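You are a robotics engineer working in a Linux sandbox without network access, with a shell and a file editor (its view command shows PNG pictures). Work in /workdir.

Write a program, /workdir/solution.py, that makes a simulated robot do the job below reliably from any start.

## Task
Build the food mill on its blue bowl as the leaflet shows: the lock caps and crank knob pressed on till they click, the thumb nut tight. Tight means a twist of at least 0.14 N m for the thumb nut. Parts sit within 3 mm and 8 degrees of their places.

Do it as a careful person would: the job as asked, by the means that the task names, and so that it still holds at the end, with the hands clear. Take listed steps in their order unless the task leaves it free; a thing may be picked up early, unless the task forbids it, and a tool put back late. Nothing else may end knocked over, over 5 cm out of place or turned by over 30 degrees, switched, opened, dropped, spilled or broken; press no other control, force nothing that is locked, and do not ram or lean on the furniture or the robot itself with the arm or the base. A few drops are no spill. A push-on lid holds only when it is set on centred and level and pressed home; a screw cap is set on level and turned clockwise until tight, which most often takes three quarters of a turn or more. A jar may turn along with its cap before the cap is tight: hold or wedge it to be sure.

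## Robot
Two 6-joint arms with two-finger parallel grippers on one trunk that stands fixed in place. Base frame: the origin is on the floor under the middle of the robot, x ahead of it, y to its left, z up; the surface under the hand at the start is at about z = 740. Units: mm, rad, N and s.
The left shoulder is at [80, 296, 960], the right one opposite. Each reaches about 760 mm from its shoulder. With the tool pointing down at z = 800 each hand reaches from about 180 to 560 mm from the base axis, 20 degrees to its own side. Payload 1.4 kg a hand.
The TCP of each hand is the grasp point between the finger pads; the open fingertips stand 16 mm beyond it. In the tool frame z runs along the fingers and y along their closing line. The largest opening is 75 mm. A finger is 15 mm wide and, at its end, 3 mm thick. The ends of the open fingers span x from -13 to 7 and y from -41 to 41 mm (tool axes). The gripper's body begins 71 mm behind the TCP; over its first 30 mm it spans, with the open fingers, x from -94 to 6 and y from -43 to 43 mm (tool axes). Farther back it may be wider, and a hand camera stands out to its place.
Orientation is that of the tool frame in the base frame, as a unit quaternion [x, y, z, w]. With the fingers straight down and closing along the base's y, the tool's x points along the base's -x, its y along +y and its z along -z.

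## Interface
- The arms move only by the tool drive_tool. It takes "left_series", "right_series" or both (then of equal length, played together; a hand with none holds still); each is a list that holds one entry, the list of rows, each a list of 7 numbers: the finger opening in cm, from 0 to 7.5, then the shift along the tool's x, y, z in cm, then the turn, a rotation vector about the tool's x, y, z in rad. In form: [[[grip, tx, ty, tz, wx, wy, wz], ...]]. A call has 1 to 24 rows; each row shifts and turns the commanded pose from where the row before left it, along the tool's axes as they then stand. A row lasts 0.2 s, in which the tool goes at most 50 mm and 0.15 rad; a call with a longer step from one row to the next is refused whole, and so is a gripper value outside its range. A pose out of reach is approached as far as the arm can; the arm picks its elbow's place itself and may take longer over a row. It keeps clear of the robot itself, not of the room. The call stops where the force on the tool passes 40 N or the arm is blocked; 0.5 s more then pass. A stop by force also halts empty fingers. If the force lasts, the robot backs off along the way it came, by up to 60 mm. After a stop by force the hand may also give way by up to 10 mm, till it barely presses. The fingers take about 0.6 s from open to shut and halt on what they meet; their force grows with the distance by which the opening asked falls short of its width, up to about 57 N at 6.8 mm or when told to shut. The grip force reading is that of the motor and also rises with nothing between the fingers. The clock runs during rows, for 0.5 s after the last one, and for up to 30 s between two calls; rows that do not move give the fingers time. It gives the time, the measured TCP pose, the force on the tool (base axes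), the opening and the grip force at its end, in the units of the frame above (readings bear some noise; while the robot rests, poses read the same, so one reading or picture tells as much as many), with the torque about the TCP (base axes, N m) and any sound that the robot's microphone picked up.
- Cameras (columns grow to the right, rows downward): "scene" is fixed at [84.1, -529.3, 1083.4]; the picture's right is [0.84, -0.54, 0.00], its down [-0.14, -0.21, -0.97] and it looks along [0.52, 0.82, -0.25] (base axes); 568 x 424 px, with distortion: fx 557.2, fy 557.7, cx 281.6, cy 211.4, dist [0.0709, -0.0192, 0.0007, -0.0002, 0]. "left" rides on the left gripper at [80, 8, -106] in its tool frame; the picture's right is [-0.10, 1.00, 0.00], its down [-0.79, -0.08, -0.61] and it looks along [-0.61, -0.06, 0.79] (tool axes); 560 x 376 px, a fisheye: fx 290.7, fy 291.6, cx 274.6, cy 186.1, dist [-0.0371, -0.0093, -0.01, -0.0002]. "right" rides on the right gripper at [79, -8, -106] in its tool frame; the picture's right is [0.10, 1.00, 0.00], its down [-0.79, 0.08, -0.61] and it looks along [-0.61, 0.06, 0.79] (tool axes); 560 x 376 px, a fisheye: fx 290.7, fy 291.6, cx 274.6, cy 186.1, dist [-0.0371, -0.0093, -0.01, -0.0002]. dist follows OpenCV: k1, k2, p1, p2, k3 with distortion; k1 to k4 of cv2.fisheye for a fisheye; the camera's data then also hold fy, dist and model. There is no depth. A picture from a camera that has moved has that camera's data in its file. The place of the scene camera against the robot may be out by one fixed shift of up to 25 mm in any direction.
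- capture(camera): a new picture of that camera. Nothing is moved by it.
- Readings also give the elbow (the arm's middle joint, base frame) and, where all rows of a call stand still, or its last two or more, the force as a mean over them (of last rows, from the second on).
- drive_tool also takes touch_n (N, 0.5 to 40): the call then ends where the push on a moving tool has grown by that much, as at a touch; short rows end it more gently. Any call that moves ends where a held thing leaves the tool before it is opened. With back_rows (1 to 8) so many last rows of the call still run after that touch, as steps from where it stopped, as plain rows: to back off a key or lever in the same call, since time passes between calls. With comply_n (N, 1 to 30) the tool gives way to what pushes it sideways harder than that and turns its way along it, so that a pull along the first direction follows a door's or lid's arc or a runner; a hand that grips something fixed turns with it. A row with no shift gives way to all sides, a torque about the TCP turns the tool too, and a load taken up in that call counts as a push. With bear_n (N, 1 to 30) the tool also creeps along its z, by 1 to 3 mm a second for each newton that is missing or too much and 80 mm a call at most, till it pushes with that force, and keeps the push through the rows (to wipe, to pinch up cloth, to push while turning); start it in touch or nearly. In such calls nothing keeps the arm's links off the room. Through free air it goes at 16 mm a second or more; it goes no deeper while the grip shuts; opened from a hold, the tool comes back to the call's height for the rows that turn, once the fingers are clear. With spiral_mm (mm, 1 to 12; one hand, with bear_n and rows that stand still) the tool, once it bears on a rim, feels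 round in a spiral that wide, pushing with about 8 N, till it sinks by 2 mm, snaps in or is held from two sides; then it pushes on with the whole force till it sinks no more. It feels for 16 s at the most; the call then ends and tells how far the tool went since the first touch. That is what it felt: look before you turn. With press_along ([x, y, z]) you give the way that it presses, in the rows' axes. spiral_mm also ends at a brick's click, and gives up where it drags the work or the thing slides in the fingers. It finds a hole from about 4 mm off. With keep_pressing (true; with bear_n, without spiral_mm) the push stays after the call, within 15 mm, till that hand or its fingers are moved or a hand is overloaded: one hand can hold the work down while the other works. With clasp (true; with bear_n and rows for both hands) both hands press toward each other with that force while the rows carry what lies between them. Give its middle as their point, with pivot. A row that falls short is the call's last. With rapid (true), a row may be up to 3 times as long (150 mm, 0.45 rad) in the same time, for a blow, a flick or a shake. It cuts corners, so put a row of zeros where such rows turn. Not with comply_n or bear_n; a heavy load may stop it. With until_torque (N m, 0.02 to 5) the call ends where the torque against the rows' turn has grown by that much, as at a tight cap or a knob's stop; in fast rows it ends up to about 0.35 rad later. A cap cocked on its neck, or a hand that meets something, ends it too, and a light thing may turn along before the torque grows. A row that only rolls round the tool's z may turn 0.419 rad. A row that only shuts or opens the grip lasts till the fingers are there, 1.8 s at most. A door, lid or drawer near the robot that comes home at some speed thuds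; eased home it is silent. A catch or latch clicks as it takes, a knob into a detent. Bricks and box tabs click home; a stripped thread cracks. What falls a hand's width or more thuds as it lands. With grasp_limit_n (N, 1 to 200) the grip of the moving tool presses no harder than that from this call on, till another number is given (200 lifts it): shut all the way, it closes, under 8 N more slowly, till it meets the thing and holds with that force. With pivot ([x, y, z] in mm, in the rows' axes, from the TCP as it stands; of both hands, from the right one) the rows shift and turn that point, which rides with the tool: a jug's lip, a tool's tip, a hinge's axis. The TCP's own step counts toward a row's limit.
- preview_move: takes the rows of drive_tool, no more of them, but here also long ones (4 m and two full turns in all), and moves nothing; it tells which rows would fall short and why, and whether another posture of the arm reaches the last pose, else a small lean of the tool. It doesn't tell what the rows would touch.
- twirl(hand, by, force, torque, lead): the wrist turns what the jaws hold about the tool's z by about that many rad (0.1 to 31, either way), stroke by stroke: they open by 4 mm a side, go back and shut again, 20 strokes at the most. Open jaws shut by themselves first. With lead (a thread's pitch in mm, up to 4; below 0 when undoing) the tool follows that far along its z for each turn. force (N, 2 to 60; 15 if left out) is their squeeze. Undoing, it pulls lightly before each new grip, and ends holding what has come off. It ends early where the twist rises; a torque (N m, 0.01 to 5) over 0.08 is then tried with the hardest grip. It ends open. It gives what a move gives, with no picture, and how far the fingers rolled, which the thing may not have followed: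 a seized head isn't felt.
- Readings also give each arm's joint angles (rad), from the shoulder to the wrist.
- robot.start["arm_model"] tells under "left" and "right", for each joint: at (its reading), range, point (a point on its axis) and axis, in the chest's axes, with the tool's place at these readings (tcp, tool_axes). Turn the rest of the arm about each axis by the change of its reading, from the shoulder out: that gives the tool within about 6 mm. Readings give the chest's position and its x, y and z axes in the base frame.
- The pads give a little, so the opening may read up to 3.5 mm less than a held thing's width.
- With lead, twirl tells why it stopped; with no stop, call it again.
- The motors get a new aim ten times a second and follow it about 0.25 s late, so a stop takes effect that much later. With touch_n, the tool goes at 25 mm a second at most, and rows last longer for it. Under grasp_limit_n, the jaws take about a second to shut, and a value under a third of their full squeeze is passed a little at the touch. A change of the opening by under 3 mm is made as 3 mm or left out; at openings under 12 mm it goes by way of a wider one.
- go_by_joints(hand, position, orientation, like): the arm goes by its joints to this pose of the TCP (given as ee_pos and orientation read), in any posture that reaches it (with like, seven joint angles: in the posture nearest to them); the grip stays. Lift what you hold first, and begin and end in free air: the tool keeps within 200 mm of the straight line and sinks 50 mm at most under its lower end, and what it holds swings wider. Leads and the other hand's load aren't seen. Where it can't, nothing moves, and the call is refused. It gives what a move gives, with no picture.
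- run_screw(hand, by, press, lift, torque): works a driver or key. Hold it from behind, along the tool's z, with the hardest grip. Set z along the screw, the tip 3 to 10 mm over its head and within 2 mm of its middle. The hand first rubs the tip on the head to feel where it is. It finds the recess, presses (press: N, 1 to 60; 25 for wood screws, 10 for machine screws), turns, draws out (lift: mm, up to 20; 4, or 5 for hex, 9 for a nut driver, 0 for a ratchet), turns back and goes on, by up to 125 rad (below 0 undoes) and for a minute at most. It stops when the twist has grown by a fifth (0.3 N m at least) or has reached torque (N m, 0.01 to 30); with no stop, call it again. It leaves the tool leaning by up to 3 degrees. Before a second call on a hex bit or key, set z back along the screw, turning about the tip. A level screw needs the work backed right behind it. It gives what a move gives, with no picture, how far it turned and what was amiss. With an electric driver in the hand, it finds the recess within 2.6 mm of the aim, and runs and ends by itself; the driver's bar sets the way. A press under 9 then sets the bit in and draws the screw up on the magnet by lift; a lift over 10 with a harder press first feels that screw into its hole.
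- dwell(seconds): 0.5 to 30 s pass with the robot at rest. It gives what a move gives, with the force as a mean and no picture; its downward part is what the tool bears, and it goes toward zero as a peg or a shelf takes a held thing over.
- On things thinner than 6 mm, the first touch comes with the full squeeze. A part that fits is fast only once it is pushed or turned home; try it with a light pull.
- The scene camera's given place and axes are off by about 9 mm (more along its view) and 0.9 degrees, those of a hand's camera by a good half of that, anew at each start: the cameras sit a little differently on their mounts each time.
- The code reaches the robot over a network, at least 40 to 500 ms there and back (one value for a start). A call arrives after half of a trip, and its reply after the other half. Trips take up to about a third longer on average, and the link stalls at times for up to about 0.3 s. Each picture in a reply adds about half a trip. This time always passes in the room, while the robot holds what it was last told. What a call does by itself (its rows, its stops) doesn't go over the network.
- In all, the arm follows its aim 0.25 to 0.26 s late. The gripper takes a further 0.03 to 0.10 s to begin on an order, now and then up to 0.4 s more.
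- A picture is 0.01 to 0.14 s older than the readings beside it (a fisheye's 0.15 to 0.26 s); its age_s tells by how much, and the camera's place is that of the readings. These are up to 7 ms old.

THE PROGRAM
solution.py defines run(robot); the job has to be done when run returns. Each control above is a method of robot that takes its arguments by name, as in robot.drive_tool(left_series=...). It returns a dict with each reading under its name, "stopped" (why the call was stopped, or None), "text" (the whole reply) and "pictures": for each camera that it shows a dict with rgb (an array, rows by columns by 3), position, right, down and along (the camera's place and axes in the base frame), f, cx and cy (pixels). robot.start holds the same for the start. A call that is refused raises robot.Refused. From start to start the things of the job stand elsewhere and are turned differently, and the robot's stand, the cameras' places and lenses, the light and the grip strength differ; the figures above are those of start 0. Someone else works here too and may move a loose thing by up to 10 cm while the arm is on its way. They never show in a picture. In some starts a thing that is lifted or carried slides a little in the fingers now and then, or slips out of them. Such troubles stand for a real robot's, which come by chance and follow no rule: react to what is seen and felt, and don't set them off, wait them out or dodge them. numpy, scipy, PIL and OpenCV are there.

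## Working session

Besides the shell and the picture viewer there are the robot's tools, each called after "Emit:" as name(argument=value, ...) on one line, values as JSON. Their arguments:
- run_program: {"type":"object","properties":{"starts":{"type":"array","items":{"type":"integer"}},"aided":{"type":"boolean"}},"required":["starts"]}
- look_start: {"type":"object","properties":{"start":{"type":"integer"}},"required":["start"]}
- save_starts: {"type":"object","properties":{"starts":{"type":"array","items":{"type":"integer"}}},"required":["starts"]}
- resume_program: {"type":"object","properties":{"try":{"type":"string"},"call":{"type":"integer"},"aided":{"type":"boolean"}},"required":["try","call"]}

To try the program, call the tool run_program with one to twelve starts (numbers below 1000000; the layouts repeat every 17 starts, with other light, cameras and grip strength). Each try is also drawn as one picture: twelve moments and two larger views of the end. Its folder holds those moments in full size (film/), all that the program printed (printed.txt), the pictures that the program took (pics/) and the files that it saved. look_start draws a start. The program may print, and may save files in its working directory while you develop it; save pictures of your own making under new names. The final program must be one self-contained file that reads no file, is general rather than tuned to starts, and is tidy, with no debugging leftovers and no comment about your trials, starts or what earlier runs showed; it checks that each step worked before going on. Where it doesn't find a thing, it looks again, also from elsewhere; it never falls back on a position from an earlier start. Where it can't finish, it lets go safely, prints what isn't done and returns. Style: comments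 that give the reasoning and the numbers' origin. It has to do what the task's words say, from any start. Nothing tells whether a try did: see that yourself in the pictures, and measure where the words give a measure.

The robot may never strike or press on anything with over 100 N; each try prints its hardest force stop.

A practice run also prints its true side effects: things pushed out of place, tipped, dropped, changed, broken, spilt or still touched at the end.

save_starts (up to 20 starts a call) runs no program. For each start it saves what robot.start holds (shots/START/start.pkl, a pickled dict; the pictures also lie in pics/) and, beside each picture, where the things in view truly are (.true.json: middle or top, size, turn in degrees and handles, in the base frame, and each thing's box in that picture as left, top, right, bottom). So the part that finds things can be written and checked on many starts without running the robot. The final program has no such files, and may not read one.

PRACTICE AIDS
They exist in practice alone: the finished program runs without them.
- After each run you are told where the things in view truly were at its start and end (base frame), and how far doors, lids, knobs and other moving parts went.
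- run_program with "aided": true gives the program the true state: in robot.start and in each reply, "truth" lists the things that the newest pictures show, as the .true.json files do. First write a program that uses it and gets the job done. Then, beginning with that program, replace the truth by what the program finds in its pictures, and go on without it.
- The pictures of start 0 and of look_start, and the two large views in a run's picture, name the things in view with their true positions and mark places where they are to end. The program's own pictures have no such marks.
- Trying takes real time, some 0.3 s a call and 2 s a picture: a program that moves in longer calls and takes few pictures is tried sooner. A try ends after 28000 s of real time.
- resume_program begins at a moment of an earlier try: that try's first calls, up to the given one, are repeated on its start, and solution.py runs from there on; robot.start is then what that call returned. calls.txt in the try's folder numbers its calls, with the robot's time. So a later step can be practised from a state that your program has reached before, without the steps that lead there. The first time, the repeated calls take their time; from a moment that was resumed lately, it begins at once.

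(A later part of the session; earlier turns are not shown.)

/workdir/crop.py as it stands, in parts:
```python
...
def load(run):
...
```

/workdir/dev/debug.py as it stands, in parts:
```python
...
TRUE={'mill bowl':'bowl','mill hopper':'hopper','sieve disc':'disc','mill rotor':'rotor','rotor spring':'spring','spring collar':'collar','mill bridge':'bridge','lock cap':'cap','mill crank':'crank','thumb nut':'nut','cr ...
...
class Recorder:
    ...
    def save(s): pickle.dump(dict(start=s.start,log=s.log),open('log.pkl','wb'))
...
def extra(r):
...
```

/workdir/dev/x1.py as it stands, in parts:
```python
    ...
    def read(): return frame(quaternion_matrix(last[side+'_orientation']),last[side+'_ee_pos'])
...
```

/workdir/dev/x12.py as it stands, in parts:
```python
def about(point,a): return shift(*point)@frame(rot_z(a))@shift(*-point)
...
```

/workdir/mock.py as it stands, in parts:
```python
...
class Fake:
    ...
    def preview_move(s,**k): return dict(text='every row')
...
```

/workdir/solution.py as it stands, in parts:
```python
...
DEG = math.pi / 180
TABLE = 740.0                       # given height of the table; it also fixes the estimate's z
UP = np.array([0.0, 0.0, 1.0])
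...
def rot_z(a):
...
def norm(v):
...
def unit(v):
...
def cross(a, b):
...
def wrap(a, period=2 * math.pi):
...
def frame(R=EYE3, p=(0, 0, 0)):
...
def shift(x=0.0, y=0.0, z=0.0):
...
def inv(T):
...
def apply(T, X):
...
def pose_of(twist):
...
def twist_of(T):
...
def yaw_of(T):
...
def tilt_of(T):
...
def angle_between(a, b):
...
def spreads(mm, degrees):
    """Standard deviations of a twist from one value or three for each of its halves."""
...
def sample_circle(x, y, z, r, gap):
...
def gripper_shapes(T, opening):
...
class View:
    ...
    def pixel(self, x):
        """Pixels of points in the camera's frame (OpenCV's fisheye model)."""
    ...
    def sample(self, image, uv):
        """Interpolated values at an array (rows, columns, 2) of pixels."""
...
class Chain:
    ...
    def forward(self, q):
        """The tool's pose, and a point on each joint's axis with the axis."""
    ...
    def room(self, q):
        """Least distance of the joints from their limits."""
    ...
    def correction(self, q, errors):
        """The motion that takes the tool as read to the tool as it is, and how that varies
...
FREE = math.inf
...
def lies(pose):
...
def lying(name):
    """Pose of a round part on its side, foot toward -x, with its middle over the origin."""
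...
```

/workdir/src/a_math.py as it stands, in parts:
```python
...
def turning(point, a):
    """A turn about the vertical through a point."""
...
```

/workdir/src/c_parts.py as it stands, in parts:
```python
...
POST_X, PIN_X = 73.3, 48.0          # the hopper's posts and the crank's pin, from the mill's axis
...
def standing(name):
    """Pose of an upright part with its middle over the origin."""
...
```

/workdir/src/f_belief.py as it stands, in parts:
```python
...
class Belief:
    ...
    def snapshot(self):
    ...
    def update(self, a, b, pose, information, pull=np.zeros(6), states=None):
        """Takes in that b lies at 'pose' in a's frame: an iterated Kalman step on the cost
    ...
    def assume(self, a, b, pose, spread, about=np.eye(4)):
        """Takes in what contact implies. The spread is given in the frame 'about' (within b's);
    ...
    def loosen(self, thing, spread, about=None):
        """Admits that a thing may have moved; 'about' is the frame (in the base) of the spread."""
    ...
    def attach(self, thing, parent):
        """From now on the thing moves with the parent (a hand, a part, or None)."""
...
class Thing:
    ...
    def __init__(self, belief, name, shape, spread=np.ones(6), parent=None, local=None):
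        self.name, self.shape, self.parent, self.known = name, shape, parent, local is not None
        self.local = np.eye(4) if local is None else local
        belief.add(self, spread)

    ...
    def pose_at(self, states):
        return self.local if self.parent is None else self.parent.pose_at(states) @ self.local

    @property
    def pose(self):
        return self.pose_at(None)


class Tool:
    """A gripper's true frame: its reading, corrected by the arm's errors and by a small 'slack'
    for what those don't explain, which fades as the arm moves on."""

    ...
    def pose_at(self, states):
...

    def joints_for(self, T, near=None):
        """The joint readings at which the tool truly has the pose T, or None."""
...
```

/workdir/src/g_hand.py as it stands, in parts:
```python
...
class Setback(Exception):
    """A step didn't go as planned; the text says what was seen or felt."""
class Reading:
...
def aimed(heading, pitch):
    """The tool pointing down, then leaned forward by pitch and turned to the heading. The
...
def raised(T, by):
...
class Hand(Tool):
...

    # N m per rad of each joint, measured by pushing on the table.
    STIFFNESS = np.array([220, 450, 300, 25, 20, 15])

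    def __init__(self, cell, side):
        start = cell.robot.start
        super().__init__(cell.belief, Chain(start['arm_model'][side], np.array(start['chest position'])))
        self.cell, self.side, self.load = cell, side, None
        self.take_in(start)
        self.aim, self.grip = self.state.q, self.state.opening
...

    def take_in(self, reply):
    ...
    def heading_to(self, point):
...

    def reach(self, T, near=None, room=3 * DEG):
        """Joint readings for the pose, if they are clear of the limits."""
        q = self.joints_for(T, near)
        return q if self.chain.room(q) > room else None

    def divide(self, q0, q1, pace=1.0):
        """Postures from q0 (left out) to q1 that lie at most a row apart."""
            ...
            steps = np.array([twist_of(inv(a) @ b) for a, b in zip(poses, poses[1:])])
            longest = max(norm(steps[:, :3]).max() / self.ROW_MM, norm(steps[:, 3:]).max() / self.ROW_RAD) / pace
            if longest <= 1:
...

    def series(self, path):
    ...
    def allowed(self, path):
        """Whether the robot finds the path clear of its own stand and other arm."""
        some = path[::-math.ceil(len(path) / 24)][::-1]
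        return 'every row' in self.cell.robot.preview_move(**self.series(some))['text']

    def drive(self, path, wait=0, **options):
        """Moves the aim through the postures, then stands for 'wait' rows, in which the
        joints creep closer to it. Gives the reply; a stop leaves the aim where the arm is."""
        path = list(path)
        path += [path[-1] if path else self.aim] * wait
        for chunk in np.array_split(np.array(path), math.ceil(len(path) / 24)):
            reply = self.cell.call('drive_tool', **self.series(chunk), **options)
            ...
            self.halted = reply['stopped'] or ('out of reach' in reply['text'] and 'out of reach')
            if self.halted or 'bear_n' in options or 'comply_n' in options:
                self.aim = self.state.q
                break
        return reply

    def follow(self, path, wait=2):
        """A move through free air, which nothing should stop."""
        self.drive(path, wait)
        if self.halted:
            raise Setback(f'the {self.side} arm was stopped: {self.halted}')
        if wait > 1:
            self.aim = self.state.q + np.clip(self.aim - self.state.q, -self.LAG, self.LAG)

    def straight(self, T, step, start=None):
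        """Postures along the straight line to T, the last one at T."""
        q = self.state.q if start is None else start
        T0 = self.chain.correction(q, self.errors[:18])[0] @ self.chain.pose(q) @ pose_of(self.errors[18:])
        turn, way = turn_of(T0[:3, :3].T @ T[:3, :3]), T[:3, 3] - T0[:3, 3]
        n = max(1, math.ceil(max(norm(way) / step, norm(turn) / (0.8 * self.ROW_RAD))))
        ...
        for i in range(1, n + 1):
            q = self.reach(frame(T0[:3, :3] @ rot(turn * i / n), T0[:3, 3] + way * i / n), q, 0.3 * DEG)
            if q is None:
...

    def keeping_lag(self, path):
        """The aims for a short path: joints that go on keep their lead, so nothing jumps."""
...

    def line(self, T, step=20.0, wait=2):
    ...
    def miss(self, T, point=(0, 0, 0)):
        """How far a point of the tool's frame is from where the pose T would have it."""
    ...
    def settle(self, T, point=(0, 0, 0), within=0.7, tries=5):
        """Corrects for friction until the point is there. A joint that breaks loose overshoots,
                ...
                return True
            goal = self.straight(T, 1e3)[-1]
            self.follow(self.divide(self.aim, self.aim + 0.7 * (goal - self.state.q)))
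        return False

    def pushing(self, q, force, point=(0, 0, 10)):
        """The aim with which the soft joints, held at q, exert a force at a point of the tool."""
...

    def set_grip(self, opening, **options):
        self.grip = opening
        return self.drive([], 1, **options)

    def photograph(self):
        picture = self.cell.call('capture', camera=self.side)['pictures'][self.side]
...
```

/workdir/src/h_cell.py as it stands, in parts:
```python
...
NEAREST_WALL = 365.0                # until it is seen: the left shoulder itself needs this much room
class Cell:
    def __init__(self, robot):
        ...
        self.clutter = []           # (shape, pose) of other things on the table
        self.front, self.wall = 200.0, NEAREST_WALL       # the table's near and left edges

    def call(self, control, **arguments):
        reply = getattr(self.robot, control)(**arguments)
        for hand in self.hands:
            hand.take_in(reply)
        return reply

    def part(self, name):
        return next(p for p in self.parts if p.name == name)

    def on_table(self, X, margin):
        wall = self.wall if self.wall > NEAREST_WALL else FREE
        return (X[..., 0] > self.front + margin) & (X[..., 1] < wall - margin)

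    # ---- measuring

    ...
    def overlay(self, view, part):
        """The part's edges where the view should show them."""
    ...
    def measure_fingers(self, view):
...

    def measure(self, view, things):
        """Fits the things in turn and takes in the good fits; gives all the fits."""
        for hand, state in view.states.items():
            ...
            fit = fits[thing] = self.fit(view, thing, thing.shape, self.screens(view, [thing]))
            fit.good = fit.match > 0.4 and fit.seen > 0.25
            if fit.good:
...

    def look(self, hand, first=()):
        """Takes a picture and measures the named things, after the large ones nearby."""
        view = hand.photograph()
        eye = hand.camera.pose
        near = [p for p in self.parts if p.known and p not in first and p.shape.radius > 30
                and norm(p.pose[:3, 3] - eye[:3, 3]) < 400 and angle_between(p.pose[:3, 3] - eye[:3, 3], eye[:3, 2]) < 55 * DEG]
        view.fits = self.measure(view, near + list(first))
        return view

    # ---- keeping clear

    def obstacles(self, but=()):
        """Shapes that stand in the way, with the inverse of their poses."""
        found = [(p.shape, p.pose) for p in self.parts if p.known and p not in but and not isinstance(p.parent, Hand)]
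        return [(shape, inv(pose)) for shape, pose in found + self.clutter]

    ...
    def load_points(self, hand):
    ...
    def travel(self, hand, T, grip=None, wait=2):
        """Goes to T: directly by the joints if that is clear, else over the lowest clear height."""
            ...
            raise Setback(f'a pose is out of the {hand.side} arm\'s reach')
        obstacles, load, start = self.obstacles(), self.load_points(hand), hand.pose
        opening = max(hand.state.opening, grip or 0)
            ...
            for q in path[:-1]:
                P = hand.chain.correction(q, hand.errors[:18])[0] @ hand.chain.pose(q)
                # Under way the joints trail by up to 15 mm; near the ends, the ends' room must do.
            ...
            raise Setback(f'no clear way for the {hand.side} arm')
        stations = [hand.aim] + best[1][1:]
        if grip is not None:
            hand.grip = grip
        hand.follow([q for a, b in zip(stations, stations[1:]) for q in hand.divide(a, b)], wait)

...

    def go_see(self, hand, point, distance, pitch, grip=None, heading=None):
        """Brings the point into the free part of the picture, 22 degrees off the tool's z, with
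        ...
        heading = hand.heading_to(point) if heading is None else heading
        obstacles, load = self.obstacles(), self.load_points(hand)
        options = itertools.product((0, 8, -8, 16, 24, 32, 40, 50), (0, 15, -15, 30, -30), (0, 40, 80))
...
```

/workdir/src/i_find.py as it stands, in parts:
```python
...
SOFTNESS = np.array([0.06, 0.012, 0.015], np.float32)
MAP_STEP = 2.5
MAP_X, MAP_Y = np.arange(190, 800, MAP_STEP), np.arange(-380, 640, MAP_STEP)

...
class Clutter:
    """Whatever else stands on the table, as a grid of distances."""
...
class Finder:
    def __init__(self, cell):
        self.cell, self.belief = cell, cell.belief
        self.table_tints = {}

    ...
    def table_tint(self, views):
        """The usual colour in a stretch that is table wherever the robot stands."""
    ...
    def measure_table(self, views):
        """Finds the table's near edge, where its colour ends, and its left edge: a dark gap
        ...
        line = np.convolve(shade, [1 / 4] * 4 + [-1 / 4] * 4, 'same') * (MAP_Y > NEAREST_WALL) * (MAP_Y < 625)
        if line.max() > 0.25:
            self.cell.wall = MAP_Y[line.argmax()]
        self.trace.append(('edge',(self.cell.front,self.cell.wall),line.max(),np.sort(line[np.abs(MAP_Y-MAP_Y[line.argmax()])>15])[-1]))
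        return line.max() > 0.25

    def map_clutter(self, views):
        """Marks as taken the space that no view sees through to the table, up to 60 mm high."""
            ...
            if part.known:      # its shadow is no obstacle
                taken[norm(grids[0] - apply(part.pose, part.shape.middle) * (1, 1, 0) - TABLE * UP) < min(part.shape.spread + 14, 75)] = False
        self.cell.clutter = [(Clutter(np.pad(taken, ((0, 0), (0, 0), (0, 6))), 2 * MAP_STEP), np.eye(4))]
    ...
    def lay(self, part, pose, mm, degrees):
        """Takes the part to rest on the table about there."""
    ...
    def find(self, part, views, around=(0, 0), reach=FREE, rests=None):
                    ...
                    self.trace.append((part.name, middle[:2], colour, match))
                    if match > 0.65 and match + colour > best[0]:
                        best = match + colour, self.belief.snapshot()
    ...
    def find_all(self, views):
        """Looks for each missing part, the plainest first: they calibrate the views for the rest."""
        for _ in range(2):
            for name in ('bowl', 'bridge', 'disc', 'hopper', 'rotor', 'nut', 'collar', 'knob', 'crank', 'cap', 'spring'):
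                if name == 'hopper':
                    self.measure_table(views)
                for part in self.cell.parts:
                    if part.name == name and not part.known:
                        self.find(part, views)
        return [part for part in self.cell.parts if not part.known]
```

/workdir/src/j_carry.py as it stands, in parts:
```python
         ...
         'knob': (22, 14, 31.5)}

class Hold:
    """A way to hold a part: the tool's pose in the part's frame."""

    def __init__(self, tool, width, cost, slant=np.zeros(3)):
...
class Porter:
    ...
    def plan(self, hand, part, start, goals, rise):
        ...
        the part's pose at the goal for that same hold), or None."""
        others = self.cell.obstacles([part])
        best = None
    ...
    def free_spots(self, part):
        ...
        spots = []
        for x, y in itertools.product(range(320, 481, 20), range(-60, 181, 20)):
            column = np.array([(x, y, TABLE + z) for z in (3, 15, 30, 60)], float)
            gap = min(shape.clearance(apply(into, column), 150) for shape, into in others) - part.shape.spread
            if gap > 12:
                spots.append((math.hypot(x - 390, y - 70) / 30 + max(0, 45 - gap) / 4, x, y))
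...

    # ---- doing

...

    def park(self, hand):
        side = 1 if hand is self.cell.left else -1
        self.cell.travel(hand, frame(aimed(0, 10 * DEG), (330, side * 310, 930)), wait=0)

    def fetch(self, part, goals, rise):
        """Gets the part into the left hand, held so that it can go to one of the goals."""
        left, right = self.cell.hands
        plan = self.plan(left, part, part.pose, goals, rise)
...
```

```bash
cd /workdir; mkdir -p bak; cp -r src bak/src_0840; python - <<'E'
import re
def sub(f,a,b):
    s=open(f).read(); assert s.count(a)==1,(f,a,s.count(a)); open(f,'w').write(s.replace(a,b))
g='src/g_hand.py'
sub(g,'''    def reach(self, T, near=None, room=3 * DEG):
        """Joint readings for the pose, if they are clear of the limits."""
        q = self.joints_for(T, near)
        return q if self.chain.room(q) > room else None
''','''    def reach(self, T, near=None, margin=1.0):
        """Joint readings for the pose, if they keep the joints off their limits and the arm off
        the wall. Plans ask for the whole margin, so that corrections have some left."""
        q = self.joints_for(T, near)
        if self.chain.room(q) < 3 * DEG * margin:
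            return None
        return q if self.chain.forward(q)[1][2:, 1].max() < self.cell.wall - self.GIRTH - 8 * margin else None
''')
sub(g,'''    # N m per rad of each joint, measured by pushing on the table.
    STIFFNESS = np.array([220, 450, 300, 25, 20, 15])
''','''    # N m per rad of each joint, measured by pushing on the table.
    STIFFNESS = np.array([220, 450, 300, 25, 20, 15])
    SAG = 0.3                       # mm per N that the readings sink while the tool itself bears
    GIRTH = 44.0                    # the links stand out this far from their axes
''')
sub(g,"q, 0.3 * DEG)","q, 0.1)")
sub(g,'''        T0 = self.chain.correction(q, self.errors[:18])[0] @ self.chain.pose(q) @ pose_of(self.errors[18:])
''','''        T0 = self.pose_for(q)
''')
sub(g,'''    def straight(self, T, step, start=None):
        """Postures along the straight line to T, the last one at T."""
        q = self.state.q if start is None else start
''','''    def straight(self, T, step=FREE):
        """Postures along the straight line to T, the last one at T."""
        q = self.state.q
''')
sub(g,"self.straight(T, 1e3)[-1]","self.straight(T)[-1]")
sub(g,'''    def keeping_lag(self, path):''','''    def arc(self, pose_at, a0, a1, step=6 * DEG):
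        """Postures for the poses that a function gives from one angle (left out) to another."""
        q, path = self.state.q, []
        for a in np.linspace(a0, a1, 1 + max(1, math.ceil(abs(a1 - a0) / step)))[1:]:
            q = self.reach(pose_at(a), q, 0.1)
            if q is None:
                raise Setback(f'a turn is out of the {self.side} arm\\'s reach')
            path.append(q)
        return path

    def keeping_lag(self, path):''')
sub(g,'''        return self.drive([], 1, **options)
''','''        self.drive([], 1, **options)
        self.drive([], 1)
''')
sub(g,'''    def set_grip(self, opening, **options):
''','''    def set_grip(self, opening, **options):
        """Works the fingers, and lets them come to rest."""
''')
sub(g,'''        path += [path[-1] if path else self.aim] * wait
''','''        path = [q for a, b in zip([self.aim] + path, path) for q in self.divide(a, b)]
        path += [path[-1] if path else self.aim] * wait
''')
sub(g,'''    def divide(self, q0, q1, pace=1.0):''','''    def divide(self, q0, q1):''')
sub(g," / self.ROW_RAD) / pace"," / self.ROW_RAD)")
sub(g,'''            self.follow(self.divide(self.aim, self.aim + 0.7 * (goal - self.state.q)))''','''            self.follow([self.aim + 0.7 * (goal - self.state.q)])''')
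sub(g,'''            if self.halted or 'bear_n' in options or 'comply_n' in options:
                self.aim = self.state.q
                break
        return reply
''','''            if self.halted:
                self.aim = self.state.q
                break
''')
sub(g,"joints creep closer to it. Gives the reply; a stop leaves","joints creep closer to it. A stop leaves")
sub('src/f_belief.py','''    def joints_for(self, T, near=None):''','''    def pose_for(self, q):
        """The true pose at these joint readings."""
        return self.chain.correction(q, self.errors[:18])[0] @ self.chain.pose(q) @ pose_of(self.errors[18:])

    def joints_for(self, T, near=None):''')
sub('src/f_belief.py','''        self.local = np.eye(4) if local is None else local
''','''        self.local = np.eye(4) if local is None else local
''')
sub('src/f_belief.py','''        return self.local if self.parent is None else self.parent.pose_at(states) @ self.local

    @property
    def pose(self):
        return self.pose_at(None)
''','''        return self.local if self.parent is None else self.parent.pose_at(states) @ self.local

    @property
    def pose(self):
        return self.pose_at(None)

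    @property
    def middle(self):
        return apply(self.pose, self.shape.middle)
''')
h='src/h_cell.py'
sub(h,'''        self.front, self.wall = 200.0, NEAREST_WALL       # the table's near and left edges

    def call(self, control, **arguments):
        reply = getattr(self.robot, control)(**arguments)
        for hand in self.hands:
            hand.take_in(reply)
        return reply
''','''        self.front, self.wall = 200.0, NEAREST_WALL       # the table's near and left edges
        self.clicks = 0

    def call(self, control, **arguments):
        try:
            reply = getattr(self.robot, control)(**arguments)
        except self.robot.Refused as refusal:
            raise Setback(f'the robot refused a call: {refusal}') from refusal
        for hand in self.hands:
            hand.take_in(reply)
        self.clicks += any(sound in str(reply.get('heard')) for sound in ('snap', 'click'))
        return reply

    def other(self, hand):
        return self.right if hand is self.left else self.left
''')
sub(g,"'every row' in self.cell.robot.preview_move(**self.series(some))['text']","'every row' in self.cell.call('preview_move', **self.series(some))['text']")
sub(h,'''    def measure(self, view, things):
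''','''    def measure(self, view, things, least=0.45):
''')
sub(h,"fit.good = fit.match > 0.4 and fit.seen > 0.25","fit.good = fit.match > least and fit.seen > 0.12 and len(fit.X) > 15")
sub(h,'''    def look(self, hand, first=()):
        """Takes a picture and measures the named things, after the large ones nearby."""
        view = hand.photograph()
        eye = hand.camera.pose
        near = [p for p in self.parts if p.known and p not in first and p.shape.radius > 30
                and norm(p.pose[:3, 3] - eye[:3, 3]) < 400 and angle_between(p.pose[:3, 3] - eye[:3, 3], eye[:3, 2]) < 55 * DEG]
        view.fits = self.measure(view, near + list(first))
        return view
''','''    def look(self, hand, things=()):
        """Takes a picture and measures the things. The large parts nearby that stand still go
        first: they tell where the camera is."""
        view = hand.photograph()
        eye = hand.camera.pose
        marks = [p for p in self.parts if p.known and p not in things and p.shape.radius > 30
                 and (p.parent is None or isinstance(p.parent, Thing) and p.name in ('hopper', 'bridge'))
                 and norm(p.middle - eye[:3, 3]) < 400 and angle_between(p.middle - eye[:3, 3], eye[:3, 2]) < 55 * DEG]
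        view.fits = self.measure(view, marks, 0.55)
        view.fits.update(self.measure(view, things))
        return view
''')
sub(h,'''    def obstacles(self, but=()):
        """Shapes that stand in the way, with the inverse of their poses."""
        found = [(p.shape, p.pose) for p in self.parts if p.known and p not in but and not isinstance(p.parent, Hand)]
        return''','''    def obstacles(self, but, hand=None):
        """Shapes in the way, with the inverse of their poses; for a hand, the other one too."""
        found = [(p.shape, p.pose) for p in self.parts if p.known and p is not but]
        if hand is not None:
            found += gripper_shapes(self.other(hand).pose, self.other(hand).state.opening)
        return''')
sub(h,"obstacles, load, start = self.obstacles(), self.load_points(hand), hand.pose","obstacles, load, start = self.obstacles(hand.load, hand), self.load_points(hand), hand.pose")
sub(h,"obstacles, load = self.obstacles(), self.load_points(hand)","obstacles, load = self.obstacles(hand.load, hand), self.load_points(hand)")
sub(h,"P = hand.chain.correction(q, hand.errors[:18])[0] @ hand.chain.pose(q)","P = hand.pose_for(q)")
sub(h,'''        stations = [hand.aim] + best[1][1:]
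''','')
sub(h,"hand.follow([q for a, b in zip(stations, stations[1:]) for q in hand.divide(a, b)], wait)","hand.follow(best[1][1:], wait)")
sub(h,'''    def go_see(self''','''    def park(self, hand):
        """Out of the other arm's way, high in front of its own shoulder."""
        T = frame(aimed(0, 10 * DEG), (330, 290 if hand is self.left else -310, 930))
        if norm(hand.miss(T)) > 30:
            self.travel(hand, T, wait=0)

    def go_see(self''')
i='src/i_find.py'
s=open(i).read(); s=re.sub(r' *self\.trace\.append.*\n','',s); open(i,'w').write(s)
sub(i,'''        if line.max() > 0.25:
            self.cell.wall = MAP_Y[line.argmax()]
        return line.max() > 0.25
''','''        if line.max() > 0.25:
            self.cell.wall = MAP_Y[line.argmax()]
''')
sub(i,"if match > 0.65 and match + colour > best[0]:","if match > 0.66 and colour > (0.47 if part.name == 'cap' else 0.3) and match + colour > best[0]:")
sub(i,'''        for _ in range(2):
            for name in ('bowl', 'bridge', 'disc', 'hopper', 'rotor', 'nut', 'collar', 'knob', 'crank', 'cap', 'spring'):
                if name == 'hopper':
                    self.measure_table(views)
                for part in self.cell.parts:
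                    if part.name == name and not part.known:
                        self.find(part, views)
        return [part for part in self.cell.parts if not part.known]
''','''        for _ in range(2):
            for name in ('bowl', 'bridge', 'disc', 'hopper', 'rotor', 'nut', 'collar', 'knob', 'crank', 'cap', 'spring'):
                if name == 'hopper':
                    self.measure_table(views)
                for part in self.cell.parts:
                    if part.name == name and not part.known:
                        self.find(part, views)

    # ---- going to look

    def sweep(self, points, distance=310):
        """Pictures of the table about the points, each taken by the nearer arm."""
        cell, views = self.cell, []
        for x, y in points:
            hand = cell.left if y > 70 else cell.right
            cell.park(cell.other(hand))
            try:
                # Two openings in turn show where the camera sits on the gripper.
                cell.go_see(hand, np.array([x, y, TABLE]), distance, (10 if x > 450 else -5) * DEG, 40 if hand.grip > 60 else 75)
            except Setback:
                continue
            views.append(hand.photograph())
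            cell.measure_fingers(views[-1])
        return views

    def outskirts(self):
        y = max(self.cell.wall - 100, 300)
        return [(350, y), (500, y), (640, 330), (660, 100), (680, -120), (420, -260)]

    def survey(self):
        """Finds the table's edges, the parts, and what else stands about."""
        views = self.sweep(OVERVIEW)
        for hand in self.cell.hands:
            self.table_tints[hand] = self.table_tint([view for view in views if view.hand is hand])
        self.find_all(views)
        for points in (self.outskirts()[:2], self.outskirts()[2:]):
            if not all(part.known for part in self.cell.parts):
                views += self.sweep(points)
                self.find_all(views)
        self.map_clutter(views)

    def search(self, part, rests=None):
        """Looks for a part that isn't where it was: nearby first, then all over the table."""
        x, y = part.middle[:2]
        nearby = [(x, y), (x + 60, y + 50), (x - 50, y - 50)] if part.known else []
        views = self.sweep(nearby, 270)
        if views and self.find(part, views, (x, y), 170, rests):
            return
        for points in (OVERVIEW, self.outskirts()):
            views += self.sweep(points)
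            if self.find(part, views, rests=rests):
                return
        raise Setback(f'the {part.name} is nowhere to be seen')

    def confirm(self, hand, part):
        """Looks at a loose part and its neighbours from close by; gives whether it is still there."""
        cell = self.cell
        cell.go_see(hand, part.middle, 230, 15 * DEG, 75)
        near = [p for p in cell.parts if p.known and p.parent is None and p is not part and norm(p.middle - part.middle) < 170]
        self.belief.loosen(part, spreads((1.5, 1.5, 0), (0, 0, 2)), shift(*part.middle))
        view = cell.look(hand, sorted(near, key=lambda p: -p.shape.radius) + [part])
        for thing in near:
            fit = view.fits[thing]
            if fit.seen > 0.7 and fit.match < 0.35 and not any(p.parent is thing for p in cell.parts):
                before = self.belief.snapshot()
                if not self.find(thing, [view], thing.middle[:2], 130):
                    self.belief.restore(before)
        return view.fits[part].match > 0.55

    def orient(self, hand, part):
        """Tells which end of a lying part has the bore: from the front it shows as a dark spot."""
        axis, heading = math.atan2(part.pose[1, 2], part.pose[0, 2]), hand.heading_to(part.middle)
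        for aside in (0.7, 1.0, 0.4):
            self.cell.go_see(hand, part.middle, 210, 25 * DEG, 75, heading + aside * wrap(axis - heading, math.pi))
            view = self.cell.look(hand, [part])
            T = view.fits[part].pose
            eye, height = inv(T)[:3, 3], part.shape.height
            end = height * (eye[2] > height / 2)
            if view.fits[part].good and abs(unit(eye - end * UP)[2]) > 0.42:
                core, face = (view.sample(view.light, view.pixel(apply(T, np.vstack(
                    [sample_circle(0, 0, end, r, 1)[0] for r in radii])))[None]).mean() for radii in ((1, 2.2), (6.3, 7.3)))
                # A bore gives under 0.15 of the face's light, a closed end over 0.55.
                if (core < 0.35 * face) != (end == 0):
                    self.lay(part, turning(part.middle, math.pi) @ part.pose, 1.5, 3)
                    self.cell.measure(view, [part])
                return
        raise Setback(f'the ends of the {part.name} can\\'t be told apart')
''')
sub(i,'''MAP_STEP = 2.5
''','''# The wall's place isn't known at first, so the overview keeps the left arm inside its shoulder.
OVERVIEW = [(340, 280), (560, 280), (560, 110), (340, 110), (340, -170), (580, -150), (560, 30), (340, 30)]
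MAP_STEP = 2.5
''')
sub(i,"apply(part.pose, part.shape.middle) * (1, 1, 0)","part.middle * (1, 1, 0)")
j='src/j_carry.py'
s=open(j).read(); s=s[:s.index('    # ---- doing')]
s=s.replace("self.cell.obstacles([part])","self.cell.obstacles(part)").replace('''    def __init__(self, cell):
        self.cell, self.belief = cell, cell.belief
''','''    def __init__(self, cell, finder):
        self.cell, self.belief, self.finder = cell, cell.belief, finder
''').replace("if gap > 12:","if gap > 12 and self.cell.on_table(column[0], part.shape.spread + 15):").replace("range(320, 481, 20), range(-60, 181, 20)","range(300, 521, 20), range(-100, 201, 20)")
s+='''    # ---- holding

    def pick(self, hand, part, hold):
        cell = self.cell
        span = min(hold.width + 24, 75)
        cell.travel(hand, hold.at(part.pose, 45), max(span, 45))
        for back in (14, 1):
            if not cell.look(hand, [part]).fits[part].good:
                raise Setback(f'the {part.name} is not where it was seen')
            hand.grip = span
            hand.line(hold.at(part.pose, back), step=6 + back)
        hand.settle(hold.at(part.pose), (0, 0, 12), within=1.0)
        hand.set_grip(0, grasp_limit_n=200)
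        # The pads give, so the opening reads up to 3.5 mm short of the width.
        if not max(hold.width - 4.5, 1.5) < hand.state.opening < hold.width + 2.5:
            raise Setback(f'the fingers closed to {hand.state.opening} mm on the {part.name}')
        self.belief.attach(part, hand)
        hand.load, hand.held_width = part, hand.state.opening
        # The pads centre the part and square it up; along them it stays where it was.
        self.belief.loosen(part, spreads((0.4, 2, 0.4), (3, 1, 3)), hand.pose @ PADS)
        self.belief.assume(hand, part, inv(hold.tool), spreads((FREE, 0.3, FREE), (1, FREE, 1)), hold.tool @ PADS)
        hand.line(raised(hand.pose, 35))
        self.check_load(hand)

    def check_load(self, hand, things=()):
        """Measures how the part lies in the fingers by now, and the things too."""
        part = hand.load
        if hand.emptied():
            raise Setback(f'the {part.name} has slipped out of the fingers')
        self.belief.loosen(part, spreads((0.7, 0.05, 0.7), (0.2, 2, 0.2)), hand.pose @ PADS)
        before = self.belief.snapshot()
        view = self.cell.look(hand, [*things, part])
        if view.fits[part].match < 0.6:
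            first = self.belief.snapshot()
            self.belief.restore(before)
            self.belief.loosen(part, spreads((4, 0.2, 4), (0.5, 10, 0.5)), hand.pose @ PADS)
            if self.cell.measure(view, [*things, part])[part].match < view.fits[part].match + 0.05:
                self.belief.restore(first)
                if not view.fits[part].good:
                    raise Setback(f'the {part.name} can\\'t be made out in the fingers')
        return view

    def tool_for(self, hand, pose):
        """The tool's pose that gives the held part this pose."""
        return pose @ inv(hand.load.local)

    def hover(self, hand, pose, within):
        """Brings the held part's foot there."""
        T = self.tool_for(hand, pose)
        hand.line(T, 12)
        hand.settle(T, hand.load.local[:3, 3], within)

    def lower(self, hand, pose):
        """Lowers the held part toward the pose until it bears on something, and gives how high
        over the pose that is. In free air friction changes the force read by up to 3 N."""
        def height():
            return hand.load.pose[2, 3] - pose[2, 3]

        free, planned, level = hand.force[2], hand.straight(self.tool_for(hand, raised(pose, height())))[-1], height()
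        while level > -9 and hand.force[2] < free + 4:
            level -= 3
            q = hand.straight(self.tool_for(hand, raised(pose, level)))[-1]
            hand.drive([hand.aim + q - planned + 0.6 * (planned - hand.state.q)], 2)
            planned = q
            if hand.halted:
                raise Setback(f'lowering the {hand.load.name} was stopped: {hand.halted}')
        return height() + hand.SAG * (hand.force[2] - free)

    def let_go(self, hand, parent, spare=10, back=40):
        part = hand.load
        hand.aim = hand.state.q
        self.belief.attach(part, parent)
        hand.load = None
        hand.set_grip(hand.state.opening + spare)
        hand.line(raised(hand.pose, back))

    def set_down(self, hand, pose):
        part = hand.load
        self.cell.travel(hand, self.tool_for(hand, raised(pose, 30)))
        self.check_load(hand)
        self.hover(hand, raised(pose, 5), 1.5)
        self.lower(hand, pose)
        self.let_go(hand, None, 14)
        self.belief.loosen(part, spreads(2, 3))
        self.belief.assume(None, part, pose, spreads((FREE, FREE, 0.15), (0.1, 0.1, FREE)), frame(pose[:3, :3].T))
        self.cell.look(hand, [part])

    # ---- fetching

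    def locate(self, part):
        """Makes sure where a loose part is just now."""
        cell = self.cell
        if part.known:
            hand = cell.left if part.middle[1] > -20 else cell.right
            cell.park(cell.other(hand))
            if not self.finder.confirm(hand, part):
                self.finder.search(part)
        else:
            self.finder.search(part)
        if lies(part.pose):
            hand = cell.left if part.middle[1] > -20 else cell.right
            cell.park(cell.other(hand))
            self.finder.orient(hand, part)

    def fetch(self, part, goals, rise):
        """Gets the part into the left hand, held so that it can go to one of the goals; gives
        that goal."""
        left, right = self.cell.hands
        self.locate(part)
        plan = self.plan(left, part, part.pose, goals, rise)
        if plan is None or plan[0] > AWKWARD:
            if self.bring_near(part, goals, rise):
                plan = self.plan(left, part, part.pose, goals, rise)
        if plan is None:
            raise Setback(f'there is no way to hold the {part.name}')
        self.cell.park(right)
        self.pick(left, part, plan[1])
        return plan[2]

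    def bring_near(self, part, goals, rise):
        """Moves the part to where the left hand can take it well; gives whether there was a way."""
        cell = self.cell
        rest = lying(part.name) if lies(part.pose) else standing(part.name)
        yaws = ROUND[::2] if part.name in TURNS or lies(part.pose) else [0]
        for spot in self.free_spots(part)[:6]:
            poses = [spot @ frame(rot_z(a)) @ rest for a in yaws]
            poses = [p for p in poses if (self.plan(cell.left, part, p, goals, rise) or [FREE])[0] < AWKWARD]
            plans = [(self.plan(hand, part, part.pose, poses, 35), hand) for hand in cell.hands if poses]
            plans = [p for p in plans if p[0]]
            if plans:
                (_, hold, pose), hand = min(plans, key=lambda p: p[0][0])
                cell.park(cell.other(hand))
                self.pick(hand, part, hold)
                self.set_down(hand, pose)
                return True
        return False


'''
s=s.replace('''

class Hold:''','''PADS = shift(z=10)                  # the middle of a pinch, in the tool's frame
AWKWARD = 22                        # beyond this strain, a part is first moved to a better place


class Hold:''')
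open(j,'w').write(s)
sub(g,'''        self.cell, self.side, self.load = cell, side, None
''','''        self.cell, self.side = cell, side
        self.load, self.held_width, self.halted = None, 0.0, None
''')
sub(g,'''    def photograph(self):''','''    def emptied(self):
        return self.state.opening < 0.5 * self.held_width

    def photograph(self):''')
open(i,'a').write('\n\n')
E
cat > src/k_build.py <<'E'
# ----------------------------------------------------------------------------------------------
# Building the mill, in the leaflet's order.
# ----------------------------------------------------------------------------------------------

# For each part: what carries it, the height of its foot over that one's, how far above that
# seat it first meets the mill, and how high over the seat it is brought in.
SEATS = {'hopper': ('bowl', 44, 10, 45), 'disc': ('hopper', 3, 10, 90), 'rotor': ('disc', 3, 26, 85),
         'spring': ('rotor', 34, 65, 85), 'collar': ('rotor', 54, 45, 65), 'bridge': ('hopper', 71, 34, 55),
         'cap': ('hopper', 81, 11, 35), 'crank': ('rotor', 77.5, 21, 45), 'nut': ('rotor', 95.5, 4, 35),
         'knob': ('crank', 6, 19.5, 40)}
NUT_HOME, THREAD = 89.0, 1.0        # the nut's foot over the rotor's when screwed down; the pitch
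HEX = 60 * DEG                      # the crank sits on a hexagon of the shaft


class Builder:
    def __init__(self, robot):
        self.cell = Cell(robot)
        self.finder = Finder(self.cell)
        self.porter = Porter(self.cell, self.finder)
        self.belief, self.hand = self.cell.belief, self.cell.left
        self.done = []

    # ---- putting a part on

    def seats(self, part):
        """The poses that the part may take, in the frame of what carries it."""
        carrier, height = SEATS[part.name][:2]
        if part.name == 'hopper':
            # With the ears toward the left arm, the fingers later close across the bridge.
            bowl = self.cell.part(carrier).pose
            ahead = self.hand.heading_to(bowl[:3, 3]) - yaw_of(bowl)
            return [frame(rot_z(ahead + a * DEG), height * UP) for a in (0, 15, -15)]
        if part.name == 'cap':
            taken = [np.sign(p.local[0, 3]) for p in self.done if p.name == 'cap']
            return [shift(side * POST_X, 0, height) for side in (1, -1) if side not in taken]
        if part.name == 'crank':
            return [frame(rot_z(k * HEX), height * UP) for k in range(6)]
        return [shift(PIN_X * (part.name == 'knob'), 0, height)]

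    def disturb(self, mm):
        """Admits that a touch may have shifted the mill, and turned the hopper in the bowl."""
        bowl, hopper = self.cell.part('bowl'), self.cell.part('hopper')
        self.belief.loosen(bowl, spreads((mm, mm, 0), (0, 0, 0)))
        if hopper.parent is bowl:
            self.belief.loosen(hopper, spreads((0.1, 0.1, 0), (0, 0, mm)))

    def look_twice(self, part, carrier):
        """Each camera is unsure along its own line of sight; the two cross at about 60 degrees."""
        self.porter.check_load(self.hand, [carrier])
        self.cell.look(self.cell.right, [carrier, part])

    def insert(self, part):
        """Fetches the part and lowers it until it rests on its seat; gives the seat."""
        cell, porter, hand = self.cell, self.porter, self.hand
        name, _, meets, rise = SEATS[part.name]
        carrier = cell.part(name)
        seat = inv(carrier.pose) @ porter.fetch(part, [carrier.pose @ s for s in self.seats(part)], rise)
        cell.travel(hand, porter.tool_for(hand, raised(carrier.pose @ seat, rise)))
        self.disturb(0.5)
        view = porter.check_load(hand, [carrier])
        if not any(view.fits[p].good for p in view.fits if p in self.done + [cell.part('bowl')]):
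            raise Setback('the mill is not where it was seen')
        cell.go_see(cell.right, apply(carrier.pose @ seat, max(meets, rise - 30) * UP), 230, 62 * DEG, 75)
        cell.look(cell.right, [carrier, part])
        level = meets + 3
        hand.line(porter.tool_for(hand, raised(carrier.pose @ seat, level + 3)))
        # The bores have about 0.5 mm of play. Where one catches, it is lifted and measured
        # again, and after that tried a little to each side.
        for aside in [(0, 0), (0, 0), (0.7, 0), (-0.7, 0), (0, 0.7), (0, -0.7), (0, 0), (0, 0)]:
            self.look_twice(part, carrier)
            goal = shift(*aside) @ carrier.pose @ seat
            porter.hover(hand, raised(goal, level), 0.5)
            height = porter.lower(hand, goal)
            if height < (6 if part.name in ('cap', 'knob') else 2.5):
                return seat
            level = height + 3
            hand.aim = hand.state.q
            hand.line(porter.tool_for(hand, raised(goal, level + 1)))
            self.disturb(0.5)
        raise Setback(f'the {part.name} catches {height:.0f} mm over its seat')

    def press(self, part, seat, clicks):
        """Pushes harder and harder until the part clicks. The push leans toward the middle of
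        the bowl's foot, so that it can't tip the mill."""
        hand, goal = self.hand, self.cell.part(SEATS[part.name][0]).pose @ seat
        inward = (self.cell.part('bowl').pose[:3, 3] - goal[:3, 3]) * (1, 1, 0)
        direction = unit(unit(inward) * (norm(inward) - 42) / 125 - UP)
        q = hand.straight(self.porter.tool_for(hand, goal))[-1]
        for asked in range(12, 61, 6):      # about 0.6 of it arrives
            if self.cell.clicks > clicks:
                break
            hand.drive([hand.pushing(q, asked * direction)], 3)
            if hand.halted:
                break
        hand.drive([q], 2)
        if self.cell.clicks == clicks:
            raise Setback(f'the {part.name} does not click')

    def leave(self, part, seat):
        """Lets go of the part and looks whether it sits."""
        cell, carrier = self.cell, self.cell.part(SEATS[part.name][0])
        self.porter.let_go(self.hand, carrier, 16 if part.name == 'hopper' else 10, 70 if part.name == 'disc' else 45)
        self.disturb(0.7)
        # A free crank droops by about 8 degrees until the nut is on.
        droop = 5 if part.name == 'crank' else 0
        self.belief.loosen(part, spreads(1.2, (1.5, 1.5 + droop, 1.5)))
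        seen = [cell.look(hand, [carrier, part]).fits[part].good for hand in cell.hands]
        off = inv(seat) @ part.local
        if not any(seen):
            raise Setback(f'the {part.name} is not seen on the mill')
        if norm(off[:3, 3]) > 2.5 or tilt_of(off) > (5 + 2 * droop) * DEG:
            raise Setback(f'the {part.name} sits {norm(off[:3, 3]):.1f} mm and {tilt_of(off) / DEG:.0f} degrees off')
        self.belief.assume(carrier, part, seat, spreads((0.5, 0.5, 0.3), (0.3, FREE if droop else 0.3, FREE)))

    def mount(self, part):
        clicks = self.cell.clicks
        if part.name == 'hopper':
            self.porter.locate(self.cell.part('bowl'))
        seat = self.insert(part)
        if part.name in ('cap', 'knob'):
            self.press(part, seat, clicks)
        if part.name == 'nut':
            Screwing(self, part).run()
        else:
            self.leave(part, seat)

    # ---- setbacks

    def withdraw(self, hand):
        """Lifts the hand clear, and puts back on the table what it holds."""
        part = hand.load
        hand.aim = hand.state.q
        if part is not None and hand.emptied():
            self.belief.attach(part, None)
            hand.load = part = None
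        if part is None:
            hand.set_grip(min(hand.state.opening + 12, 75))
        for rise in (70, 45, 20):
            if hand.reach(raised(hand.pose, rise), hand.state.q) is not None:
                hand.line(raised(hand.pose, rise), 12)
                break
        if part is not None:
            self.cell.park(self.cell.other(hand))
            rest = lying(part.name) if part.name == 'knob' else standing(part.name)
            heading = yaw_of(part.pose) if part.name != 'knob' else hand.heading_to(part.middle)
            self.porter.set_down(hand, self.porter.free_spots(part)[0] @ frame(rot_z(heading)) @ rest)

    def build(self):
        self.finder.survey()
        for part in self.cell.parts[1:]:
            for attempts_left in range(3, -1, -1):
                try:
                    self.mount(part)
                    break
                except Setback as setback:
                    print(f'{part.name}: {setback}')
                    for hand in self.cell.hands:
                        self.withdraw(hand)
                    if not attempts_left:
                        raise
            self.done.append(part)


E
cat > src/l_screw.py <<'E'
class Screwing:
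    """Screws the thumb nut down and tightens it. The mill stands too far off for the tool to
    point straight down, so the leaning tool swings about the shaft, stroke by stroke. Nothing
    holds the rotor but its friction on the disc, so the hand pushes down while it turns."""

    def __init__(self, builder, nut):
        self.builder, self.cell, self.belief, self.hand, self.nut = builder, builder.cell, builder.belief, builder.hand, nut
        self.rotor, self.crank = self.cell.part('rotor'), self.cell.part('crank')
        self.heading = self.hand.heading_to(nut.middle)
        self.hold = pinch(math.acos(-self.hand.pose[2, 2]), *PINCH['nut'][1:])
        self.angle = wrap(yaw_of(self.hand.pose) + math.pi - self.heading)
        self.low = self.high = 0.0

    def pose(self, angle):
        return frame(rot_z(self.heading + angle), self.nut.pose[:3, 3]) @ self.hold

    def widest(self, side):
        """How far the tool can swing to that side."""
        for limit in range(80, 9, -10):
            try:
                path = self.hand.arc(self.pose, self.angle, side * (limit + 4) * DEG)
            except Setback:
                continue
            if self.hand.chain.room(path[-1]) > 3 * DEG and self.hand.allowed(path):
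                return side * limit * DEG
        return 0.0

    def stroke(self, to, push, pieces=1):
        """Turns the held nut while pushing down; gives the twist read after each piece."""
        hand, asked, twists = self.hand, 1.5 * push, []
        start = hand.pose
        q = hand.straight(self.pose(self.angle))[-1]
        for _ in range(4):
            hand.drive([hand.pushing(q, -asked * UP)], 2)
            if push < 10 or hand.force[2] > push - 2 or hand.halted:
                break
            asked += 1.2 * (push - hand.force[2])
        for a in np.linspace(self.angle, to, pieces + 1)[1:]:
            hand.drive([hand.pushing(q, -asked * UP) for q in hand.arc(self.pose, self.angle, a, (3.4 if pieces > 1 else 6) * DEG)])
            if hand.halted:
                raise Setback(f'turning the nut was stopped: {hand.halted}')
            self.angle = a
            twists.append(hand.torque[2] + cross((hand.pose[:3, 3] - self.nut.pose[:3, 3]) / 1000, hand.force)[2])
        hand.drive(hand.straight(self.pose(to)), 2)
        return wrap(yaw_of(start) - yaw_of(hand.pose)), twists

    def regrip(self, angle, look=False):
        hand = self.hand
        hand.set_grip(PINCH['nut'][0] + 10)
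        hand.follow(hand.arc(self.pose, self.angle, angle))
        self.angle = angle
        if look:
            self.measure()
        hand.settle(self.pose(angle), PADS[:3, 3], 1.0, 3)
        hand.set_grip(0, grasp_limit_n=200)
        if abs(hand.state.opening - PINCH['nut'][0] + 1) > 3:
            raise Setback(f'the fingers closed to {hand.state.opening} mm on the nut')

    def measure(self):
        self.builder.disturb(1.2)
        self.belief.loosen(self.nut, spreads((0.3, 0.3, 0.5), 0))
        return self.cell.look(self.hand, [self.nut])

    def run(self):
        hand, nut = self.hand, self.nut
        self.belief.attach(nut, self.rotor)
        hand.load = None
        self.belief.assume(self.rotor, nut, shift(z=SEATS['nut'][1]), spreads(0.3, (0.2, 0.2, FREE)))
        self.cell.park(self.cell.right)
        self.low, self.high = self.widest(-1), self.widest(1)
        turned = 0.0
        for count in range(40):
            turn, twists = self.stroke(self.low, 6, 4 if count % 4 == 0 else 1)
            turned += turn
            nut.local = raised(nut.local, -min(THREAD * turn / (2 * math.pi), nut.local[2, 3] - NUT_HOME))
            if turned > 6.0 * 2 * math.pi:
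                break
            self.regrip(self.high, count % 2 == 0)
        for count in range(6):
            self.regrip(self.high * 0.6, True)
            turn, twists = self.stroke(self.low * 0.6, 28, 6)
            if min(twists[1:]) > 0.22:
                break
        hand.set_grip(45)
        hand.line(raised(hand.pose, 45))
        self.measure()


def run(robot):
    builder = Builder(robot)
    builder.build()
E
cat > dev/debug2.py <<'E'
import functools, inspect
class Stop(Exception): pass
def nm(x):
    if isinstance(x,Thing): return x.name
    if isinstance(x,Hand): return x.side[0]
    if isinstance(x,(float,np.floating)): return '%.2f'%x
    if isinstance(x,(int,str,bool,np.bool_)) or x is None: return str(x)
    if isinstance(x,(list,tuple)) and len(x)<10: return '['+','.join(nm(y) for y in x)+']'
    return '.'
def say(*a): print('[%d]'%len(REC.log),*a,file=LOG); LOG.flush()
def hook(cls,name,after=None,before=None):
    f=getattr(cls,name)
    @functools.wraps(f)
    def g(self,*a,**k):
        if before: before(self,*a,**k)
        r=f(self,*a,**k)
        if after: after(self,r,*a,**k)
        return r
    setattr(cls,name,g)
def truth_of(name,near=None):
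    ts=[t for t in REC.newest if TRUE.get(t['name'])==name]
    return None if not ts else ts[0] if near is None else min(ts,key=lambda t:norm(t['centre']-near))
def tr(p):
    t=truth_of(p.name,p.middle)
    return '%s est %s y%.0f t%.1f z%.1f'%(p.name,p.middle.round(1),yaw_of(p.pose)/DEG,tilt_of(p.pose)/DEG,p.pose[2,3])+(' true %s y%.0f t%d z%.0f'%(np.int32(t['centre']),t['yaw'],t['tilt'],t['foot_top_z'][0]) if t else '')
def dump(b):
    c=b.cell; N=c.belief.nodes; ix=lambda n:None if n is None else N.index(n)
    d=dict(P=c.belief.P,start=REC.start0,n=REC.base+REC.count,nodes=[],clutter=[vars(x) for x,_ in c.clutter],cell={k:v for k,v in vars(c).items() if isinstance(v,(int,float,np.floating))},
           tints={h.side:t for h,t in b.finder.table_tints.items()},done=[ix(p) for p in b.done])
    for n in N:
        e={k:v for k,v in vars(n).items() if k not in('belief','chain','cell','cache','camera','shape')}
        for k in('load','parent'):
            if k in e: e[k]=ix(e[k])
        if 'state' in e: e['state']=(n.state.read,n.state.q,n.state.opening)
        d['nodes'].append(e)
    return d
def mark(b,name):
    d=dump(b); pickle.dump(d,open('ck_%s.pkl'%name,'wb')); say('CHECKPOINT',name,'call',d['n'],'cpu %.0f'%time.process_time(),'clock',[r.get('clock') for n,k,r in REC.log if 'clock' in r][-1:])
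def restore(b,d):
    c=b.cell; N=c.belief.nodes; c.belief.P=d['P']; vars(c).update(d['cell']); c.clutter=[]
    for v in d['clutter']:
        x=Clutter.__new__(Clutter); vars(x).update(v); c.clutter.append((x,np.eye(4)))
    b.finder.table_tints={getattr(c,s):t for s,t in d['tints'].items()}; b.done=[N[i] for i in d['done']]
    for n,e in zip(N,d['nodes']):
        for k,v in e.items():
            if k in('load','parent'): v=None if v is None else N[v]
            if k=='state': v=Reading(*v)
            setattr(n,k,v)
def instrument():
    os.makedirs('ov',exist_ok=True)
    def looked(s,v,hand,things=()):
        cv2.imwrite('ov/%04d_%s.jpg'%(len(REC.log),hand.side),overlay(v,v.fits),[1,90])
        say('  look',hand.side[0],' '.join('%s:%.2f%s'%(p.name[:3],f.match,'' if f.good else '!') for p,f in v.fits.items()))
    hook(Cell,'look',looked)
    def called(s,r,control,**k):
        if control=='preview_move': return
        e=[l for l in (extra(r) or []) if l and not l.startswith(('picture','left:','right:','left camera','right camera'))] if control!='capture' else []
        if e: say('  !!',str(e)[:400])
    hook(Cell,'call',called)
    hook(Finder,'survey',lambda s,r:say('survey front %.0f wall %.0f missing'%(s.cell.front,s.cell.wall),[p.name for p in s.cell.parts if not p.known]))
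    hook(Finder,'search',None,lambda s,p,*a,**k:say('SEARCH',p.name))
    hook(Finder,'find',lambda s,r,p,*a,**k:s.cell.clutter and say(' find',r,tr(p)))
    hook(Porter,'pick',lambda s,r,h,p,hold:say(' picked',h.side,'open',h.state.opening,'slid',(twist_of(hold.tool@p.local)/spreads(1,1)).round(1)),
         lambda s,h,p,hold:say(' pick',h.side,'pitch %.0f'%(math.acos(-hold.at(p.pose)[2,2])/DEG),tr(p)))
    hook(Porter,'hover',lambda s,r,h,pose,w:say('  hover miss',(h.load.pose[:3,3]-pose[:3,3]).round(1),'F',h.force))
    hook(Porter,'lower',lambda s,r,h,pose:say(' lower',h.load.name,'-> %.1f'%r,'at',(h.load.pose[:3,3]-pose[:3,3]).round(1),'F',h.force))
    hook(Builder,'press',lambda s,r,*a:say(' pressed',[x[2].get('left_mean force') for x in REC.log[-4:]]))
    hook(Builder,'leave',lambda s,r,p,seat:say(' left',tr(p),'|',tr(s.cell.part('hopper'))))
    hook(Builder,'withdraw',None,lambda s,h:say('WITHDRAW',h.side,nm(h.load)))
    hook(Builder,'mount',None,lambda s,p:(say('==',p.name),mark(s,'%d_%d'%(s.cell.parts.index(p),len(REC.log)))))
    hook(Screwing,'run',None,lambda s:mark(s.builder,'screw'))
    hook(Screwing,'stroke',lambda s,r,to,push,*a:say('  stroke %.0f'%(r[0]/DEG),push,np.array(r[1]),'F',REC.log[-2][2]['left_wrist_force']))
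    def nutinfo(s,r):
        y=lambda n:(truth_of(n) or {}).get('yaw',np.nan)
        say('  nut over rotor %.1f'%s.nut.local[2,3],'true z',(truth_of('nut') or {}).get('foot_top_z'),'nut %.0f rot %.0f crank %.0f (%.0f) bowl %.0f'%(y('nut'),y('rotor'),y('crank'),wrap(y('crank')-y('rotor'),60),y('bowl')),tr(s.cell.part('hopper')))
    hook(Screwing,'measure',nutinfo)
def start(robot,ck=None):
    global REC,LOG
    REC=Recorder(robot); REC.start0=robot.start; REC.base=0; LOG=open('trace.txt','w')
    if ck:
        d=pickle.load(open(ck,'rb')); REC.start=REC.start0=d['start']; REC.base=d['n']
    instrument(); b=Builder(REC)
    if ck: restore(b,d)
    return b
def finish():
    for n,k,r in REC.log:
        if n!='capture': r.pop('pictures',None)
    REC.save()
E
cat > dev/full.py <<'E'
def run(robot):
    b=start(robot)
    try: b.build()
    except Exception as e:
        import traceback; traceback.print_exc(file=LOG); print('FAILED',repr(e))
    finally: mark(b,'end'); finish()
E
cat > mk.sh <<'E'
#!/bin/bash
# development build: library + debug helpers + an experiment
cat /workdir/src/*.py /workdir/dev/debug.py /workdir/dev/debug2.py /workdir/dev/$1.py > /workdir/solution.py && python -c "import ast;ast.parse(open('/workdir/solution.py').read())"
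E
./mk.sh full; python - <<'E'
import pickle
L=pickle.load(open('/workdir/runs/022_start0/log.pkl','rb'))['log']
print(L[5][2]['text']); print(L[4][2]['text']); print([k for k in L[0][2]], [ (n,list(r.get('pictures',{}))) for n,k,r in L[:6]])
E
```

```text
clock: 1287.9
left_ee_pos: [526.2, 213.1, 923.3]
left_orientation: [0.041, 0.963, -0.018, 0.264]
left_wrist_force: [3.9, -0.3, -0.7]
left_mean force: [2.86, -0.77, 0.22]
left_torque: [0.02, 0.01, 0.03]
left_opening: 29.7
left_grip_force: 0.0
left_joint angles: [0.188, 0.475, 0.0, 1.506, 0.625, 1.611, 0.093]
left_elbow: [198.0, 274.1, 1195.1]
right_ee_pos: [335.8, -309.6, 931.6]
right_orientation: [-0.043, 0.993, 0.01, 0.108]
right_wrist_force: [1.4, 0.2, 0.2]
right_mean force: [1.46, -0.22, -0.38]
right_torque: [-0.02, -0.04, 0.02]
right_opening: 0.0
right_grip_force: 43.7
right_joint angles: [-0.037, 0.0, 0.0, 2.004, 0.925, 1.534, -0.12]
right_elbow: [80.0, -301.2, 1224.1]
left joints allow a turn about the tool's z of: [2.094, -1.92]
chest position: [-0.1, 0.0, 960.0]
chest axes: [[1.0, 0.0, 0.0], [0.0, 1.0, 0.0], [0.0, 0.0, 1.0]]
stops so far: 3, the hardest at 47 N
taken
['stopped', 'text', 'clock', 'left_ee_pos', 'left_orientation', 'left_wrist_force', 'left_mean force', 'left_torque', 'left_opening', 'left_grip_force', 'left_joint angles', 'left_elbow', 'right_ee_pos', 'right_orientation', 'right_wrist_force', 'right_mean force', 'right_torque', 'right_opening', 'right_grip_force', 'right_joint angles', 'right_elbow', "right joints allow a turn about the tool's z of", 'chest position', 'chest axes', 'stops so far', 'truth', 'pictures'] [('drive_tool', []), ('drive_tool', []), ('drive_tool', []), ('drive_tool', []), ('capture', ['left']), ('drive_tool', [])]
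```

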